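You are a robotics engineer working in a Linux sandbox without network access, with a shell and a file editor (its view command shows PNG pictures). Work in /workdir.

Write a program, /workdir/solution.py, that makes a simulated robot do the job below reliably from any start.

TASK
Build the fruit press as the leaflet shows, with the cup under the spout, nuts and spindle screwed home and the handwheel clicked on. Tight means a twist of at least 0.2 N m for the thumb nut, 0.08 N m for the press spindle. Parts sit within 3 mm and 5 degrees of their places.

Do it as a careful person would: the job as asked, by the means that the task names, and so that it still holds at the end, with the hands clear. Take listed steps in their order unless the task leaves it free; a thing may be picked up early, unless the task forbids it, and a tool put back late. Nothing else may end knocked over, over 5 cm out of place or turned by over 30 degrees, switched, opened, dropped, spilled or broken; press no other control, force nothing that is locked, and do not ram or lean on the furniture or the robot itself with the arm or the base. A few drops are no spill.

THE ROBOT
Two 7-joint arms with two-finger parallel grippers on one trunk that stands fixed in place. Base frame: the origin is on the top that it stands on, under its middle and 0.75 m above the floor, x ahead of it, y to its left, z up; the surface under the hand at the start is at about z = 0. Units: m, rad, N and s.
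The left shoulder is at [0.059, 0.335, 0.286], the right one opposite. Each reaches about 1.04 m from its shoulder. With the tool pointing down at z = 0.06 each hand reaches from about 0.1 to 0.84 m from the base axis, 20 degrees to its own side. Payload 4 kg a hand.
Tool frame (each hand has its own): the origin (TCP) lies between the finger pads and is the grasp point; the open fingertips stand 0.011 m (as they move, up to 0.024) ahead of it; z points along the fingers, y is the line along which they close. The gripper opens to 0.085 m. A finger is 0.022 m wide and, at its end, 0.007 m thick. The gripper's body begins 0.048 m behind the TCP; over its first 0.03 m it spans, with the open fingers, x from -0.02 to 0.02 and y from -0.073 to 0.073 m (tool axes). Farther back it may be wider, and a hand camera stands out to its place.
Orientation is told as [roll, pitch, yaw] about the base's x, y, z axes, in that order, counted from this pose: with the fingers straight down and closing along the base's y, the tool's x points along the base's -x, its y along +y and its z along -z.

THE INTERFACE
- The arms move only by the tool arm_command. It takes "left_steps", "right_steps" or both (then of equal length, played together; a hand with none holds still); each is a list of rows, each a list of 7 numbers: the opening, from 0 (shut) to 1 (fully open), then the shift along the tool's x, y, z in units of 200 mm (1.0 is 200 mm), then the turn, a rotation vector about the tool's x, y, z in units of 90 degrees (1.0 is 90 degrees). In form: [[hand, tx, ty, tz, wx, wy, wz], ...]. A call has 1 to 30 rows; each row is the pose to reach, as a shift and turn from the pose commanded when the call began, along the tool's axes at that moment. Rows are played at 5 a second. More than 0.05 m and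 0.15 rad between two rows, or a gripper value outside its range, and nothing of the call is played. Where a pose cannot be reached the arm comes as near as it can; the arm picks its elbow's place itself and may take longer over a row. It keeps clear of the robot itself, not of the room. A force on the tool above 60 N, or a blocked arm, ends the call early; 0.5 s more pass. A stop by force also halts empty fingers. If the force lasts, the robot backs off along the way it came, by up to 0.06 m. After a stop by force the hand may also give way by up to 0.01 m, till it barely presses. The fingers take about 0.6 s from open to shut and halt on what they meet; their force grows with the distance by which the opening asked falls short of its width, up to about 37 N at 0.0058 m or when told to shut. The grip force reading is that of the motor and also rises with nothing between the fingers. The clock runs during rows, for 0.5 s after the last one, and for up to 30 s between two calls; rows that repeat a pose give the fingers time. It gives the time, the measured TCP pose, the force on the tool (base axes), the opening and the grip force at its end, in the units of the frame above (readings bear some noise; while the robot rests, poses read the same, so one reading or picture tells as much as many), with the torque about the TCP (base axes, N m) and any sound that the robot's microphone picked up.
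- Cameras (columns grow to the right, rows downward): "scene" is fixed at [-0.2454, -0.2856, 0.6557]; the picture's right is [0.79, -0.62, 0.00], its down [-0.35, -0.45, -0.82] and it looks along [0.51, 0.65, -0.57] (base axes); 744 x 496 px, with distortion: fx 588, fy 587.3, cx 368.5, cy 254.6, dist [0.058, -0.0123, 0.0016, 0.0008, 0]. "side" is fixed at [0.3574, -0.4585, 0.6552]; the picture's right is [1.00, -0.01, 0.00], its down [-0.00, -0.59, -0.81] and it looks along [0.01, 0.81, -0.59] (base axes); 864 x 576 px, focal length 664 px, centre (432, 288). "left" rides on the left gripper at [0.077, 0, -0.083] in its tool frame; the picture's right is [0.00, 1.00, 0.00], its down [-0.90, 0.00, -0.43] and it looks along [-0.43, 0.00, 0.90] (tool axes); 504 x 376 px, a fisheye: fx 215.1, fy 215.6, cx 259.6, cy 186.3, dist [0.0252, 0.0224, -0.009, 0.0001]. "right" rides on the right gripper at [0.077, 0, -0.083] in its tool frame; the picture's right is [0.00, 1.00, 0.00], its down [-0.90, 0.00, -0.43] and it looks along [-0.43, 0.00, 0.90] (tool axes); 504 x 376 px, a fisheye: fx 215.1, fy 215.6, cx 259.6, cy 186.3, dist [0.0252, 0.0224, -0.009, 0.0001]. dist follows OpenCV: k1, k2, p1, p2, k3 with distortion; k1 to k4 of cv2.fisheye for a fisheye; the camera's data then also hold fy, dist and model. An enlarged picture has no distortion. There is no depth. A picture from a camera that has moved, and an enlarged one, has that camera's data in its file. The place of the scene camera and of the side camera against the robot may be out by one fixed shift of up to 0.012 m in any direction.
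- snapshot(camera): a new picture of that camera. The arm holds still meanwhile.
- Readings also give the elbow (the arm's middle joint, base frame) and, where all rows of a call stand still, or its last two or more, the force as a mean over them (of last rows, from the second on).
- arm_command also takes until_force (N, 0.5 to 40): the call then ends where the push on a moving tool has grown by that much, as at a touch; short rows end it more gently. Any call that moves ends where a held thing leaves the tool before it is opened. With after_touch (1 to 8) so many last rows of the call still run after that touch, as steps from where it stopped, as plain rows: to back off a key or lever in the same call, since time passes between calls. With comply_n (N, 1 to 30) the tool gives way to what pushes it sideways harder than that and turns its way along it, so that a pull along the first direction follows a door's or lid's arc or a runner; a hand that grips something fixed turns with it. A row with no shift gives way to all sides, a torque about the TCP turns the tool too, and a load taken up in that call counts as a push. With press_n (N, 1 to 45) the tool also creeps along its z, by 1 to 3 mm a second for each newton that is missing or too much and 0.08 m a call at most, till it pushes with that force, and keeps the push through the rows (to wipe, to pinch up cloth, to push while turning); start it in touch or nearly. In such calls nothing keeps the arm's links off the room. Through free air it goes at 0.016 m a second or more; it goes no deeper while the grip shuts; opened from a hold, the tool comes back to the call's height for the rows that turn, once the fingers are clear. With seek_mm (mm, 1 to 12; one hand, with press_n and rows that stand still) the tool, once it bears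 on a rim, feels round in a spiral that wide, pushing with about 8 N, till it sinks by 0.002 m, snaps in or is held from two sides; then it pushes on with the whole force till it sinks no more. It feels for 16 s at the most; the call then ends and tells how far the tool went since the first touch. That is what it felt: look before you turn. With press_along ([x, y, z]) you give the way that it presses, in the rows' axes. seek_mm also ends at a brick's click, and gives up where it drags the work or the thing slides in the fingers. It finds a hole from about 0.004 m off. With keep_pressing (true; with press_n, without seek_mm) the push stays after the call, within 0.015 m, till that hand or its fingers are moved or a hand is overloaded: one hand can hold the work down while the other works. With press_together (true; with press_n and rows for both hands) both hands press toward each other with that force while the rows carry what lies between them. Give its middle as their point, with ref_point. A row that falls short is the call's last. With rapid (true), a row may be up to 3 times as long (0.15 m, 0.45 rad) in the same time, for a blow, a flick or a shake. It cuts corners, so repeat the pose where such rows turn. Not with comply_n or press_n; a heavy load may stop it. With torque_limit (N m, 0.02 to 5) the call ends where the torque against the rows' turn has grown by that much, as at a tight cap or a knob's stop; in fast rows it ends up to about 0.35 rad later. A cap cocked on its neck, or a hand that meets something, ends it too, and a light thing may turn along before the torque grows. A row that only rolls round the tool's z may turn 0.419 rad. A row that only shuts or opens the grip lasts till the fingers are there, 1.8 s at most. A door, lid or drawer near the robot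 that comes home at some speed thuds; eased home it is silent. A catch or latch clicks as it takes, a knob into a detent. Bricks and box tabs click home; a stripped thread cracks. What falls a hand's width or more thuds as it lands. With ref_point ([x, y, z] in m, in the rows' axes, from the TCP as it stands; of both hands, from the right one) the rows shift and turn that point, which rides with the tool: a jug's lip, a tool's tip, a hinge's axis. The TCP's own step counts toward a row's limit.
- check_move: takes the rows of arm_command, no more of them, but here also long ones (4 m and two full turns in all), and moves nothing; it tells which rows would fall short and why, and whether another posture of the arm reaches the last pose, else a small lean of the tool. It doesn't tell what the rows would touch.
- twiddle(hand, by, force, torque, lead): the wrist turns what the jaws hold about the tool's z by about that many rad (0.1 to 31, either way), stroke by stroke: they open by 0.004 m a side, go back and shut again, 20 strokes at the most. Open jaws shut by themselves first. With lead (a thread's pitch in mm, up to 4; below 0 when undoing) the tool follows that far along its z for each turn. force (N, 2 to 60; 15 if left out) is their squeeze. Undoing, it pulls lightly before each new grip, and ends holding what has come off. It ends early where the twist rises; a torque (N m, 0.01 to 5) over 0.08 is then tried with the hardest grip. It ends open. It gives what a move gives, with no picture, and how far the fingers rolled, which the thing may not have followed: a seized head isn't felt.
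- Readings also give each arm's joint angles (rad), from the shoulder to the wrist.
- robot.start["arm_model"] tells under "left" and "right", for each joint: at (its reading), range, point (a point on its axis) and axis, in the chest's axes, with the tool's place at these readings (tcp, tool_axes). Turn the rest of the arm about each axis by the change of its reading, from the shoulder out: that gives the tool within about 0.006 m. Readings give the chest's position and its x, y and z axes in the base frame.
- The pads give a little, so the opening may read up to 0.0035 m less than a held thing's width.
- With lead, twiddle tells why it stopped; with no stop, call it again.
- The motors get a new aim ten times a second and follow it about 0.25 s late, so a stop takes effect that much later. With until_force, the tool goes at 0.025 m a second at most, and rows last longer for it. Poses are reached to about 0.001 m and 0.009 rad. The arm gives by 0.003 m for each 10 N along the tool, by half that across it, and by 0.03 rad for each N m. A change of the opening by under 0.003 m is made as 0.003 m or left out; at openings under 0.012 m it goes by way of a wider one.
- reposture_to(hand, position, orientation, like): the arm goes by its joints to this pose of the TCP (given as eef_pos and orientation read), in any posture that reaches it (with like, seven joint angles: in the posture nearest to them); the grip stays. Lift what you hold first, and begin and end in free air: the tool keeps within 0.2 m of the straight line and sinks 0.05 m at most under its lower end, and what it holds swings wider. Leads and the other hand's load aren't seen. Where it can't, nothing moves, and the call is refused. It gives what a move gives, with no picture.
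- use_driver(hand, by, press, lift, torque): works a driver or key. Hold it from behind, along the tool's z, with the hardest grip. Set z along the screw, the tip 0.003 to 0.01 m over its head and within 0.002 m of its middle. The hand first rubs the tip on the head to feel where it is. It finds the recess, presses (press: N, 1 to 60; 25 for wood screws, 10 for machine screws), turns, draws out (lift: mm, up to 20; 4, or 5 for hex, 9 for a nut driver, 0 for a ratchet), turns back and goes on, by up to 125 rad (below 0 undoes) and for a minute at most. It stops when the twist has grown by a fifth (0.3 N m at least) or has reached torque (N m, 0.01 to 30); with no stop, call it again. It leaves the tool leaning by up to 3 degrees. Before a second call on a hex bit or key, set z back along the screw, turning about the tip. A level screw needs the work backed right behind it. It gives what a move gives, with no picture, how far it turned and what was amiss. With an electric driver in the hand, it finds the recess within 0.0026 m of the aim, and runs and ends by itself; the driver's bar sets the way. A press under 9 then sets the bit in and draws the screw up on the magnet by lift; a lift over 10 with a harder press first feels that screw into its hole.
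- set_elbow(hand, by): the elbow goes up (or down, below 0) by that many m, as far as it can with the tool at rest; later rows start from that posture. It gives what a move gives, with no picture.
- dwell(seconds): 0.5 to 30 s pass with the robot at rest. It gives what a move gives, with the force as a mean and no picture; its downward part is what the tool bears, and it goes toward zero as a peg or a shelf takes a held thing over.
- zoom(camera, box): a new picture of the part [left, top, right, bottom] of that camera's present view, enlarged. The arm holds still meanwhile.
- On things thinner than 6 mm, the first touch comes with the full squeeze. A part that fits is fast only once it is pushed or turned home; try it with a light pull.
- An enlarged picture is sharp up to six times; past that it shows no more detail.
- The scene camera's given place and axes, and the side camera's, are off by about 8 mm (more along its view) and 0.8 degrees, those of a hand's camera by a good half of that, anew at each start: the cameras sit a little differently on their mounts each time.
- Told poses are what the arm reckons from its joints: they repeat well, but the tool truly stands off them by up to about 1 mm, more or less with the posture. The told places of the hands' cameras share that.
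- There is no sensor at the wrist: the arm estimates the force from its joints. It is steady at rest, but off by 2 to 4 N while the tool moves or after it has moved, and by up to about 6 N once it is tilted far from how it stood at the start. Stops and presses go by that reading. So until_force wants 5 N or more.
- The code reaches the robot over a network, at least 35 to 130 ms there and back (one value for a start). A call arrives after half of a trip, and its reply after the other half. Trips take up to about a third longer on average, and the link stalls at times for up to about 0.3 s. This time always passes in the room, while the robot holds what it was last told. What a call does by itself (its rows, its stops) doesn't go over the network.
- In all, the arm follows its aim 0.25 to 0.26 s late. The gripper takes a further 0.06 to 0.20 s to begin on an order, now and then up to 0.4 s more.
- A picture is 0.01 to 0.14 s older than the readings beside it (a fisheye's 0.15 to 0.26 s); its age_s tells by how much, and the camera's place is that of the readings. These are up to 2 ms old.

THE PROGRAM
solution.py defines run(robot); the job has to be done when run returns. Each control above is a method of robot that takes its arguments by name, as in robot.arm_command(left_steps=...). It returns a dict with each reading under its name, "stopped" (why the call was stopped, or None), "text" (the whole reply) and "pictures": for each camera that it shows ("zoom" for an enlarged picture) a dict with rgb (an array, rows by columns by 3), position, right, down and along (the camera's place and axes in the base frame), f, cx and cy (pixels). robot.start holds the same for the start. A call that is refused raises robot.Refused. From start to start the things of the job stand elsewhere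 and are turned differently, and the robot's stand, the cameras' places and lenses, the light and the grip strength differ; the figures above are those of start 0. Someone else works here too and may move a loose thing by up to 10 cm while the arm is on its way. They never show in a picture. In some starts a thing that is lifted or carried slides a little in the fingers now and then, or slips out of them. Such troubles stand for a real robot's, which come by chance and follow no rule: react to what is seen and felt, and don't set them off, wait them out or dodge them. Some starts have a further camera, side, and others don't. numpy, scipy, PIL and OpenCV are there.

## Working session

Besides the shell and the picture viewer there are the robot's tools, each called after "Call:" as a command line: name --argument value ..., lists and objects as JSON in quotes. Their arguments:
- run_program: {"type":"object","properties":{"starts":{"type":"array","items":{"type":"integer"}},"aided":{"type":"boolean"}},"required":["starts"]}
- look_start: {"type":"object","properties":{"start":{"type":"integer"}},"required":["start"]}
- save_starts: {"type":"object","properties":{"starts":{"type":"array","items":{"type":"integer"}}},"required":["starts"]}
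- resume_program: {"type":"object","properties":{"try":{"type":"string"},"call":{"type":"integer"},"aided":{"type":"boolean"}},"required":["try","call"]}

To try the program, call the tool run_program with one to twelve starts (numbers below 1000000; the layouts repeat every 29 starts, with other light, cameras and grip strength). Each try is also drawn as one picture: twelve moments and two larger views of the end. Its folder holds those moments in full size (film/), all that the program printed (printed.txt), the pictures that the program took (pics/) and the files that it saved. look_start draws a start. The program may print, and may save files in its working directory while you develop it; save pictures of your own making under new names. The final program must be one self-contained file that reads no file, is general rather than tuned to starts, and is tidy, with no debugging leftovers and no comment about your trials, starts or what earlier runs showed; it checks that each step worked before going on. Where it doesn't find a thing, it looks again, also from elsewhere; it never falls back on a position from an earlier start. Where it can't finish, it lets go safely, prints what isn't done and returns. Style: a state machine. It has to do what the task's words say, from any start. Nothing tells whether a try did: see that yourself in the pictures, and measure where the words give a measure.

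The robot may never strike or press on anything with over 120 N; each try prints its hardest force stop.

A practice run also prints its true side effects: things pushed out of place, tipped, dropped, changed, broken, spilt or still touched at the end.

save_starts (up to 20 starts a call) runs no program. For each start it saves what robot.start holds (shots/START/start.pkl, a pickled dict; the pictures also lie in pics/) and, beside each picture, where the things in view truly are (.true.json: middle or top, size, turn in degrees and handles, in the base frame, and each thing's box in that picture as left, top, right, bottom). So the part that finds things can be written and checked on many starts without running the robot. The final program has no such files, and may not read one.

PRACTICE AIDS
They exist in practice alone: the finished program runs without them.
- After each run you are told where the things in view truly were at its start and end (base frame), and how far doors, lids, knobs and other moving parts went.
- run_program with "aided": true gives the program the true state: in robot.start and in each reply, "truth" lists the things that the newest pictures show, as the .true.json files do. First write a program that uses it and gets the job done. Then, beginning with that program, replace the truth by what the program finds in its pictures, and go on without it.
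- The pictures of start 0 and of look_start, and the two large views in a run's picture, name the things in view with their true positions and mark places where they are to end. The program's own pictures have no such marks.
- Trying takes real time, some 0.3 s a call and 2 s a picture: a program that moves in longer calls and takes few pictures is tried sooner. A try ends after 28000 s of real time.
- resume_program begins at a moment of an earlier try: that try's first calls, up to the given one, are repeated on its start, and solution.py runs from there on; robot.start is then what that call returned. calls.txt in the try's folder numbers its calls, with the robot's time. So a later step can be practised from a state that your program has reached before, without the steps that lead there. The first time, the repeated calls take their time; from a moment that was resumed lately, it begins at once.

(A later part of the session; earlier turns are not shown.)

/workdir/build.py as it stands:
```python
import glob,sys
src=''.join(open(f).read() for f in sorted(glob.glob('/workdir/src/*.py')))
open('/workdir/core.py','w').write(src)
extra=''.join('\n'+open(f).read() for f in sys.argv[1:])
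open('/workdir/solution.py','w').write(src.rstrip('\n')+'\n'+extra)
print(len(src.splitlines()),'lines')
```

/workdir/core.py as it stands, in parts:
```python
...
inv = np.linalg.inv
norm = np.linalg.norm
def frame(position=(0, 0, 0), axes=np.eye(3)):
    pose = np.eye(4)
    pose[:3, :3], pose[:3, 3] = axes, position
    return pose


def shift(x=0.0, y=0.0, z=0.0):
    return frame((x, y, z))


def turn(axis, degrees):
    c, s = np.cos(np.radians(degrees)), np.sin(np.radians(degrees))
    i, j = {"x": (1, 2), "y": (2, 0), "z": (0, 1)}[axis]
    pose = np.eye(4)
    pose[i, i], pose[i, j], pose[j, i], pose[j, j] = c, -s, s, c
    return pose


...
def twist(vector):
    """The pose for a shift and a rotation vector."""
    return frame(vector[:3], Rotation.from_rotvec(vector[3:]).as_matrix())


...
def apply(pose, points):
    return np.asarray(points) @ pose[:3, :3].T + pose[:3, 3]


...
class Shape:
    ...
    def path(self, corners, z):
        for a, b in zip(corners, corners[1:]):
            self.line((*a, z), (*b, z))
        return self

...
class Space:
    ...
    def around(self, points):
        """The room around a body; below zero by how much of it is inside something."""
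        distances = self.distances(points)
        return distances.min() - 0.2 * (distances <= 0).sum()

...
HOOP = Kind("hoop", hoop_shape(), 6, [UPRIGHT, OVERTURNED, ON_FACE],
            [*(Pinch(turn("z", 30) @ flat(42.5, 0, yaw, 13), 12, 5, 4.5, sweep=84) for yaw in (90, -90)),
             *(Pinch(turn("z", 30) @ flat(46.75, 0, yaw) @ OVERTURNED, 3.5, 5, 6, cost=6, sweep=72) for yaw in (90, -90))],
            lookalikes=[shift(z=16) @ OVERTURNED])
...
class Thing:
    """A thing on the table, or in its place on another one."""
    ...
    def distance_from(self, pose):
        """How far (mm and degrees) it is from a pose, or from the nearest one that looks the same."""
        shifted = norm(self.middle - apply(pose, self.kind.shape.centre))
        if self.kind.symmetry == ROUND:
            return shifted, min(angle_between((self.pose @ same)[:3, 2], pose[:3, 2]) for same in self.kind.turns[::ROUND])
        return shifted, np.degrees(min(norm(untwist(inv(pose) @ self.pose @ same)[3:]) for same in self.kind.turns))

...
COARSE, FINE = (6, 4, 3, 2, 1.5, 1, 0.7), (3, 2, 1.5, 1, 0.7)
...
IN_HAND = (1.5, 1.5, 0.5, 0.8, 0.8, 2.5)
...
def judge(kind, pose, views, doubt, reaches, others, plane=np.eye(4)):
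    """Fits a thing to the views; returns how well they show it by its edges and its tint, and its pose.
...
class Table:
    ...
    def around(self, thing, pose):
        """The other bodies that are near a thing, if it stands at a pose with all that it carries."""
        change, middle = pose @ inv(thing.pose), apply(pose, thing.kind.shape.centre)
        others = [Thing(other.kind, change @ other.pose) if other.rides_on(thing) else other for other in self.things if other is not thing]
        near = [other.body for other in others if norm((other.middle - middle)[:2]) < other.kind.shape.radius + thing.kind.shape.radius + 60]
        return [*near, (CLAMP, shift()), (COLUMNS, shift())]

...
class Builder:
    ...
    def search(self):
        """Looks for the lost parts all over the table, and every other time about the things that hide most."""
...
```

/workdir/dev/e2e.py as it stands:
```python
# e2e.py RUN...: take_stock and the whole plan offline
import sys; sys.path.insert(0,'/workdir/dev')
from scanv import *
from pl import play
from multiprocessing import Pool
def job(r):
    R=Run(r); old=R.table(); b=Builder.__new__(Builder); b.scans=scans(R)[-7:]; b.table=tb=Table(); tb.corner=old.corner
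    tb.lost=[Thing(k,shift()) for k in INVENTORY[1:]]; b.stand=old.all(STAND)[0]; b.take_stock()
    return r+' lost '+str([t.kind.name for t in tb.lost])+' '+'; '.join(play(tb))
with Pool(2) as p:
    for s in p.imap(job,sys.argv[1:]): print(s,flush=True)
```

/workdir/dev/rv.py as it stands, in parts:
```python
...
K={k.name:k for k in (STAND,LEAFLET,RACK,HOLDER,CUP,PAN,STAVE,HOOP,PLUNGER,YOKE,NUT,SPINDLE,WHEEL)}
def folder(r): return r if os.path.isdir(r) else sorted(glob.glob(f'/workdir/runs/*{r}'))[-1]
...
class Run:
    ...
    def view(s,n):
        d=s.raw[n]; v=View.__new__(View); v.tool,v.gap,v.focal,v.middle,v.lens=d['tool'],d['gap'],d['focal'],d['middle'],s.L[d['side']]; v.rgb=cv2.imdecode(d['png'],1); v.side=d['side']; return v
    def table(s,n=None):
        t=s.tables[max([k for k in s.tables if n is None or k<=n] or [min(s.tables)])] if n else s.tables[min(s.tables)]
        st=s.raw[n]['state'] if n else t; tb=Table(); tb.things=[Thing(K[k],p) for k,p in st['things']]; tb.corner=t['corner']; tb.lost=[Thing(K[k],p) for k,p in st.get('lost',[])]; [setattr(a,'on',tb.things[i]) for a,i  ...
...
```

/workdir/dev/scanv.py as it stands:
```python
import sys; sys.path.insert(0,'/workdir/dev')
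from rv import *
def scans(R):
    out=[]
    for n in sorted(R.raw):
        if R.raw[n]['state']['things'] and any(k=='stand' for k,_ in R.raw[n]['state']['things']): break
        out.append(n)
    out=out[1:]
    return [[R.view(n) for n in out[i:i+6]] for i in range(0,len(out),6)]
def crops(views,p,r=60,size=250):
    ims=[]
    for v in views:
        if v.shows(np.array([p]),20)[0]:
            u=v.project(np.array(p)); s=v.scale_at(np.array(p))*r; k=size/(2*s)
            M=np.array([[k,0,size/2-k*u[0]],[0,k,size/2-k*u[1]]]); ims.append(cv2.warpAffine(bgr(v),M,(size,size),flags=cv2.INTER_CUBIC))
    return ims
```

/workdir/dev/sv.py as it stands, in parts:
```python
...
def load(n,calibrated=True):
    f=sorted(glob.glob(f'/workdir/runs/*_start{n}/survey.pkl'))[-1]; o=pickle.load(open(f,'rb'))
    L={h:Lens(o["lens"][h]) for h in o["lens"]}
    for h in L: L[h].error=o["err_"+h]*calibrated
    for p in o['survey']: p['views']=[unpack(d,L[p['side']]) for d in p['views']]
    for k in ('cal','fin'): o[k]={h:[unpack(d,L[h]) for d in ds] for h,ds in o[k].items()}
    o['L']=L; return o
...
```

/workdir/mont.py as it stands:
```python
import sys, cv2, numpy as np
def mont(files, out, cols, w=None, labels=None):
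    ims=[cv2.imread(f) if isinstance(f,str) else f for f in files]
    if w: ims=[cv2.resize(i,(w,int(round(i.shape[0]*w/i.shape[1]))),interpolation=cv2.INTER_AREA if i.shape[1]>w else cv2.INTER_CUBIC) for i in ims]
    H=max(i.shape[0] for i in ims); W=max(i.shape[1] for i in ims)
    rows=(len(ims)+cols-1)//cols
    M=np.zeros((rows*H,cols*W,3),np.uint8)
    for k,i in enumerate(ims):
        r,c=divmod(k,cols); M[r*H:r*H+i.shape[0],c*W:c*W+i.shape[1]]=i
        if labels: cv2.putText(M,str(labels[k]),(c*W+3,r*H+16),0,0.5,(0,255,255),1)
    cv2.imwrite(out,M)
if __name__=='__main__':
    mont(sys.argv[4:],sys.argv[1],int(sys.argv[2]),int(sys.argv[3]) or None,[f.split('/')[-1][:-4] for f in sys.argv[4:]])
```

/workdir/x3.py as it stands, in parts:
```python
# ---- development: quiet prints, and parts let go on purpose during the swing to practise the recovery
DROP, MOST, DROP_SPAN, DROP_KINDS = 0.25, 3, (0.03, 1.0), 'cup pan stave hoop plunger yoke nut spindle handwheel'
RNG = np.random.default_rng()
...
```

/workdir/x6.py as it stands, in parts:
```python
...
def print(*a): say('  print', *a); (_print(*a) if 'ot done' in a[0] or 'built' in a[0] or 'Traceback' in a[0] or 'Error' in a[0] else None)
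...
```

View /workdir/tmp/m.png

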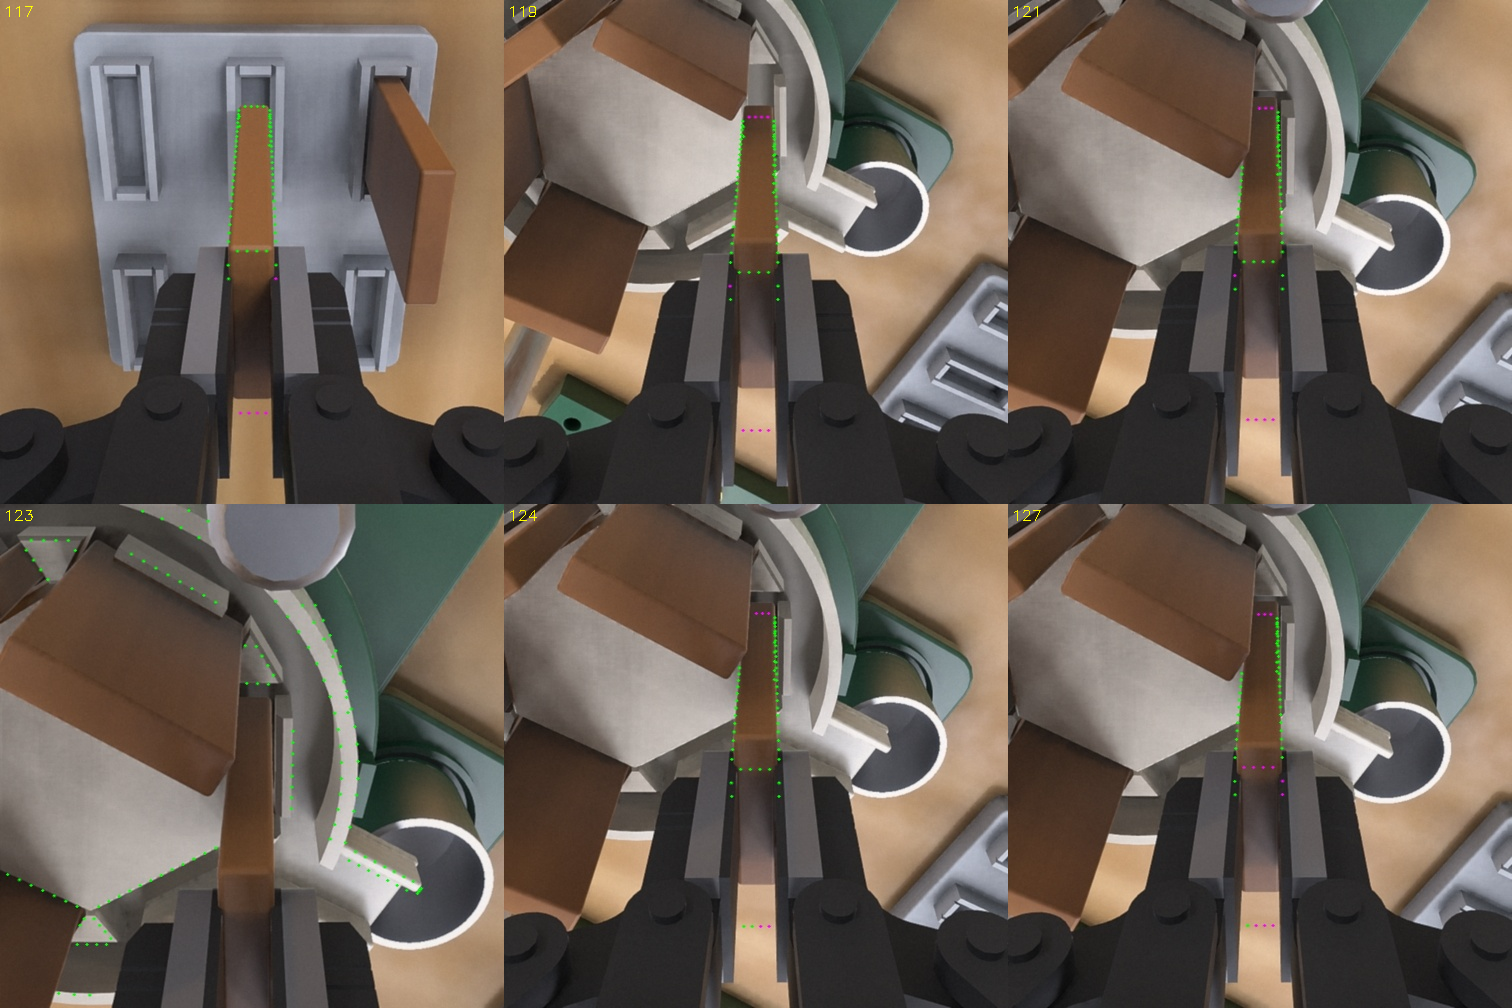

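```bash
cd /workdir; export OMP_NUM_THREADS=1 OPENCV_FOR_THREADS_NUM=1; python3 - <<'E'
import sys; sys.path.insert(0,'dev')
from rv import *
R=Run('041_start99'); t=R.raw[119]['truth']; print(type(t), str(t)[:500])
E
cat > dev/held2.py <<'E'
# collects, for held views with truth, the candidate fits and their errors -> tmp/held.pkl
import sys,re,time; sys.path.insert(0,'/workdir/dev')
from rv import *
from multiprocessing import Pool
NAMES=dict(cup='juice cup',pan='juice pan',stave='oak stave',hoop='basket hoop',plunger='press plunger',yoke='press yoke',nut='thumb nut',spindle='press spindle',handwheel='handwheel')
def vec(s): return np.array(s.split(),float)
def pose_of(v): return frame(v[:3],Rotation.from_euler('xyz',v[3:],degrees=True).as_matrix())
def job(r):
    R=Run(r); out=[]; w=0
    for l in open(folder(r)+'/log.txt'):
        if ' plan ' in l: w=float(l.split(' w ')[1].split()[0])
        m=re.search(r'v(\d+) held (\w+) \w+ ([\d.-]+) .*d \[(.*?)\] -> \[(.*?)\]',l)
        if not m: continue
        n=int(m[1]); kind=K[m[2]]; res=pose_of(vec(m[5])); d=vec(m[4]); prior=res@inv(twist(np.r_[d[:3],np.radians(d[3:])]))
        th=Thing(kind,prior); tr=R.raw[n].get('truth')
        if not tr or (kind is HOOP and r<'040'): continue
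        cands=[1000*np.array(t['middle']) for t in tr if t['name']==NAMES[kind.name] and 'middle' in t]
        if not cands: continue
        true=min(cands,key=lambda p:norm(p-th.middle))
        if norm(true-th.middle)>25: continue
        tb=R.table(n); v=R.view(n); tool=v.tool
        others=[o for o in tb.around(th,prior) if not (o[0] is kind.shape and norm(apply(o[1],kind.shape.centre)-th.middle)<45)]
        plane=tool@turn('x',90)
        def rec(x): return (x[0],*th.distance_from(x[1]),*((apply(x[1],kind.shape.centre)-true)@tool[:3,:3]))
        a=judge(kind,prior,[v],IN_HAND,COARSE[1:],others,plane)
        c=[judge(kind,shift(*tool[:3,2]*s)@prior,[v],IN_HAND,FINE,others,plane) for s in (3,6,9,12,15)]
        out.append(dict(run=r,n=n,kind=kind.name,w=w,prior=(th.middle-true)@tool[:3,:3],a=rec(a),c=[rec(x) for x in c]))
    return out
if __name__=='__main__':
    rs=[os.path.basename(f) for a in sys.argv[1:] for f in sorted(glob.glob(f'/workdir/runs/{a}*'))]
    with Pool(2) as p: out=sum(p.map(job,rs,1),[])
    pickle.dump(out,open('/workdir/tmp/held.pkl','wb')); print(len(out))
E
time timeout 560 python3 dev/held2.py 041 040 039 038 037
```

```text
<class 'list'> [{'name': 'press stand', 'centre': [0.34, 0.014, 0.101], 'size': [0.2, 0.2, 0.201], 'yaw': -4.0, 'tilt': 0, 'foot_top_z': [0.0, 0.201]}, {'name': 'juice cup', 'centre': [0.335, -0.052, 0.033], 'size': [0.042, 0.042, 0.039], 'yaw': 94.0, 'tilt': 0, 'foot_top_z': [0.014, 0.053]}, {'name': 'juice pan', 'centre': [0.34, 0.03, 0.072], 'size': [0.124, 0.149, 0.023], 'yaw': -4.0, 'tilt': 0, 'foot_top_z': [0.06, 0.083]}, {'name': 'oak stave', 'centre': [0.362, 0.077, 0.099], 'size': [0.036, 0.008, 0.07]
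0
real	0m2.101s
user	0m2.257s
sys	0m1.044s
```

```bash
cd /workdir; export OMP_NUM_THREADS=1 OPENCV_FOR_THREADS_NUM=1; sed -i "s/t\['middle'\]/t['centre']/; s/ and 'middle' in t//" dev/held2.py; time timeout 570 python3 dev/held2.py 041 040 039 038 037; cat > dev/held3.py <<'E'
import pickle,numpy as np
D=pickle.load(open('/workdir/tmp/held.pkl','rb')); np.set_printoptions(precision=1,suppress=True)
def pick(d,margin,toll,always):
    a=d['a']
    if not always and a[0]>=0.8 and a[1]<1.5 and a[2]<1.5: return a
    return max([a,*d['c']],key=lambda x:x[0]-margin*(x is not a)-toll*(x[1]+x[2]))
for key in sorted({(d['kind'],d['w']) for d in D}):
    G=[d for d in D if (d['kind'],d['w'])==key]
    if len(G)<12: continue
    med=np.median([d['a'][3:] for d in G],0); s=f"{key[0]:9} w{key[1]:<4} n{len(G):3} bias {med}"
    for name,f in (('local',lambda d:d['a']),('now',lambda d:pick(d,.04,.008,0)),('always',lambda d:pick(d,.04,.008,1)),('m.02',lambda d:pick(d,.02,.004,1))):
        e=np.array([f(d)[3:] for d in G]); e=e-med*(key[0] in ('pan',))
        s+=f" | {name} x {np.sqrt((e[:,0]**2).mean()):.1f} z {np.sqrt((e[:,2]**2).mean()):.1f} >3.5: {(abs(e[:,2])>3.5).sum()}"
    print(s)
E
python3 dev/held3.py
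```

```text
1449
cup       w42.0 n133 bias [-0.2  0.1  0.5] | local x 0.6 z 0.8 >3.5: 0 | now x 0.6 z 0.8 >3.5: 0 | always x 0.6 z 0.8 >3.5: 0 | m.02 x 0.7 z 0.8 >3.5: 0
handwheel w55.0 n 46 bias [0.1 0.1 0.2] | local x 0.5 z 0.4 >3.5: 0 | now x 0.5 z 0.4 >3.5: 0 | always x 0.5 z 0.4 >3.5: 0 | m.02 x 0.5 z 0.4 >3.5: 0
hoop      w0    n 20 bias [0.1 0.1 0.5] | local x 0.6 z 0.6 >3.5: 0 | now x 0.6 z 0.6 >3.5: 0 | always x 0.6 z 0.6 >3.5: 0 | m.02 x 0.6 z 0.8 >3.5: 0
hoop      w12.0 n 42 bias [-0.1  0.   0.7] | local x 0.6 z 0.8 >3.5: 0 | now x 0.6 z 0.8 >3.5: 0 | always x 0.6 z 0.8 >3.5: 0 | m.02 x 0.6 z 0.8 >3.5: 0
nut       w27.6 n129 bias [0.1 0.  0.2] | local x 0.7 z 1.0 >3.5: 0 | now x 0.8 z 1.0 >3.5: 0 | always x 0.7 z 1.0 >3.5: 0 | m.02 x 0.7 z 1.2 >3.5: 1
pan       w3.5  n139 bias [-0.2 -0.   1. ] | local x 0.4 z 2.3 >3.5: 4 | now x 0.4 z 1.7 >3.5: 1 | always x 0.4 z 1.7 >3.5: 1 | m.02 x 0.4 z 1.7 >3.5: 1
plunger   w18.0 n 81 bias [-0.6 -0.   1.5] | local x 1.0 z 1.6 >3.5: 0 | now x 1.0 z 1.6 >3.5: 0 | always x 1.0 z 1.6 >3.5: 0 | m.02 x 1.0 z 1.7 >3.5: 0
spindle   w28.0 n 59 bias [0.5 0.1 0.3] | local x 1.0 z 0.9 >3.5: 0 | now x 1.0 z 0.9 >3.5: 0 | always x 1.0 z 1.0 >3.5: 0 | m.02 x 1.1 z 1.4 >3.5: 1
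stave     w8.0  n463 bias [ 0. -0.  0.] | local x 0.7 z 1.3 >3.5: 14 | now x 0.6 z 1.3 >3.5: 13 | always x 0.7 z 1.6 >3.5: 8 | m.02 x 0.9 z 2.0 >3.5: 7
stave     w36.0 n259 bias [-0.6 -0.   0.7] | local x 0.9 z 1.1 >3.5: 6 | now x 0.9 z 1.1 >3.5: 3 | always x 1.1 z 1.9 >3.5: 6 | m.02 x 1.2 z 2.0 >3.5: 9
yoke      w30.0 n 54 bias [ 0.1 -0.1  0.9] | local x 0.4 z 1.0 >3.5: 0 | now x 0.4 z 1.0 >3.5: 0 | always x 0.4 z 1.0 >3.5: 0 | m.02 x 0.4 z 1.0 >3.5: 0
real	3m1.634s
user	5m52.194s
sys	0m5.657s
```

```bash
cd /workdir; cat >> dev/held3.py <<'E'
print()
for d in D:
    a=d['a']; p=pick(d,.04,.008,1); q=pick(d,.04,.008,0)
    if d['kind'] in ('stave','pan','hoop','nut','spindle') and (abs(q[5])>3.5 or abs(p[5])>3.5):
        print(d['run'][:3],d['run'][9:],d['n'],d['kind'][:3],d['w'],'a %.2f ez %.0f'%(a[0],a[5]),'c',' '.join('%.2f/%.0f'%(c[0],c[5]) for c in d['c'][:4]))
E
python3 dev/held3.py | tail -n +13
```

```text
041 95 67 pan 3.5 a 0.40 ez -18 c 0.39/-17 0.41/-12 0.41/-11 0.40/-6
041 95 69 pan 3.5 a 0.42 ez -9 c 0.39/-6 0.51/-1 0.64/2 0.75/3
041 99 117 sta 8.0 a 0.94 ez -5 c 0.94/-2 1.00/1 1.00/3 0.80/7
041 99 119 sta 8.0 a 0.90 ez -10 c 0.83/-6 0.99/-3 0.94/-1 0.99/2
041 99 121 sta 8.0 a 0.82 ez -10 c 0.76/-7 0.90/-4 0.95/-1 0.89/1
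041 99 122 sta 8.0 a 0.83 ez -10 c 0.79/-7 0.89/-3 0.92/-1 0.93/2
041 99 124 sta 8.0 a 0.88 ez -10 c 0.79/-7 0.91/-3 1.00/-0 0.98/2
041 99 125 sta 8.0 a 0.84 ez -7 c 0.91/-4 0.95/-1 1.00/2 0.87/5
041 99 128 sta 8.0 a 0.86 ez -5 c 0.97/-2 1.00/1 1.00/3 0.89/7
041 99 129 sta 8.0 a 0.90 ez -5 c 0.94/-1 0.99/2 0.99/4 0.88/7
039 32 114 sta 8.0 a 0.94 ez -4 c 0.94/-2 1.00/1 1.00/3 0.89/7
039 32 116 sta 8.0 a 0.92 ez -4 c 0.93/-2 0.96/1 0.94/3 0.88/8
038 88 127 sta 8.0 a 0.84 ez -5 c 0.80/-2 0.86/1 0.86/3 0.74/6
038 88 128 sta 8.0 a 0.89 ez -5 c 0.94/-2 0.94/1 0.88/4 0.82/7
038 88 130 sta 8.0 a 0.93 ez -4 c 0.94/-2 0.94/1 0.89/4 0.81/7
038 95 91 sta 36.0 a 0.76 ez -4 c 0.79/-2 0.91/3 0.93/5 0.88/7
038 95 92 sta 36.0 a 0.95 ez 4 c 1.00/6 0.73/11 0.64/13 0.61/16
038 95 94 sta 36.0 a 1.00 ez 4 c 0.99/6 0.65/11 0.62/14 0.61/16
037 11 110 sta 36.0 a 0.83 ez 2 c 0.89/4 0.89/6 0.70/11 0.62/13
037 11 112 sta 36.0 a 0.83 ez 1 c 0.90/4 0.90/5 0.84/10 0.72/12
037 3 133 sta 70.0 a 0.42 ez 2 c 0.87/4 0.35/8 0.38/10 0.15/14
037 5 83 sta 36.0 a 0.81 ez 2 c 0.98/4 0.75/8 0.70/11 0.66/13
```

```bash
cd /workdir; cat > dev/held4.py <<'E'
import pickle,numpy as np
D=pickle.load(open('/workdir/tmp/held.pkl','rb'))
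def pick(d,margin,toll,first,least=0):
    a=d['a']
    if a[0]>=0.8 and a[1]<1.5 and a[2]<1.5:
        return max([a,*[c for c in d['c'][first:] if c[1]>least]],key=lambda x:x[0]-margin*(x is not a)-toll*(x[1]+x[2]))
    return max([a,*d['c']],key=lambda x:x[0]-.04*(x is not a)-.008*(x[1]+x[2]))
for v in ((9,0,0),(.04,.008,0),(.04,.008,1),(.04,.004,1),(.04,.002,1),(.04,.002,1,4),(.04,.004,1,4),(.02,.004,1,4),(.04,.008,1,4)):
    s=str(v).ljust(22)
    for key in (('stave',8),('stave',36),None):
        G=[d for d in D if (d['kind'],d['w'])==key or (key is None and d['kind'] not in('stave','pan'))]
        e=np.array([pick(d,*v)[3:] for d in G]); s+=f" | x {np.sqrt((e[:,0]**2).mean()):.2f} z {np.sqrt((e[:,2]**2).mean()):.2f} <-3.5: {(e[:,2]<-3.5).sum():2} >3.5: {(e[:,2]>3.5).sum():2}"
    print(s)
E
python3 dev/held4.py
```

```text
(9, 0, 0)              | x 0.64 z 1.29 <-3.5: 13 >3.5:  0 | x 0.87 z 1.07 <-3.5:  0 >3.5:  3 | x 0.74 z 0.98 <-3.5:  0 >3.5:  0
(0.04, 0.008, 0)       | x 0.74 z 1.55 <-3.5:  8 >3.5:  0 | x 1.10 z 1.86 <-3.5:  0 >3.5:  6 | x 0.73 z 1.00 <-3.5:  0 >3.5:  0
(0.04, 0.008, 1)       | x 0.63 z 1.02 <-3.5:  8 >3.5:  0 | x 0.92 z 1.25 <-3.5:  0 >3.5:  8 | x 0.74 z 0.99 <-3.5:  0 >3.5:  0
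(0.04, 0.004, 1)       | x 0.62 z 0.76 <-3.5:  4 >3.5:  0 | x 0.94 z 1.36 <-3.5:  0 >3.5: 11 | x 0.74 z 1.02 <-3.5:  0 >3.5:  1
(0.04, 0.002, 1)       | x 0.65 z 0.84 <-3.5:  3 >3.5:  4 | x 0.95 z 1.56 <-3.5:  0 >3.5: 15 | x 0.74 z 1.05 <-3.5:  0 >3.5:  2
(0.04, 0.002, 1, 4)    | x 0.65 z 0.84 <-3.5:  3 >3.5:  4 | x 0.95 z 1.56 <-3.5:  0 >3.5: 15 | x 0.74 z 1.05 <-3.5:  0 >3.5:  2
(0.04, 0.004, 1, 4)    | x 0.62 z 0.76 <-3.5:  4 >3.5:  0 | x 0.94 z 1.36 <-3.5:  0 >3.5: 11 | x 0.74 z 1.02 <-3.5:  0 >3.5:  1
(0.02, 0.004, 1, 4)    | x 0.66 z 0.89 <-3.5:  3 >3.5:  5 | x 0.96 z 1.59 <-3.5:  0 >3.5: 16 | x 0.74 z 1.05 <-3.5:  0 >3.5:  2
(0.04, 0.008, 1, 4)    | x 0.63 z 1.02 <-3.5:  8 >3.5:  0 | x 0.92 z 1.25 <-3.5:  0 >3.5:  8 | x 0.74 z 0.99 <-3.5:  0 >3.5:  0
```

```bash
cd /workdir; export OMP_NUM_THREADS=1 OPENCV_FOR_THREADS_NUM=1; sed -i 's/^DROP, MOST, DROP_SPAN, DROP_KINDS = 0.25/DROP, MOST, DROP_SPAN, DROP_KINDS = 0.0/' x3.py; python3 build.py x2.py x3.py; timeout 500 python3 dev/e2e.py runs/041_start36 runs/041_start16 2>&1 | tail -4 | cut -c1-420
```

```text
2119 lines
runs/041_start36 lost [] cup r 1 w42 12/12; pan l 1 w3.5 0/0; stave r 4 w36 0/0; stave l 4 w36 0/0; stave l 1 w8 0/0; stave l 0 w8 0/0; stave l 1 w8 0/0; stave l 0 w8 0/0; hoop r 8 w12 0/0; plunger l 0 w18 0/0; yoke r 1 w30 0/0; nut r 0 w27.6 0/0; nut l 0 w27.6 0/0; spindle l 20 w28 30/60; handwheel r 0 w55 0/0
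runs/041_start16 lost [] cup r 0 w42 0/0; pan r 0 w3.5 0/0; stave r 3 w36 0/0; stave r 3 w36 0/0; stave r 1 w8 0/0; stave l 1 w8 0/0; stave l 1 w8 0/0; stave l 1 w8 0/0; hoop r 8 w12 0/0; plunger r 0 w18 0/0; yoke r 1 w30 0/0; nut l 4 w27.6 12/12; nut l 0 w27.6 0/0; spindle l 21 w28 42/48; handwheel r 0 w55 0/0
```

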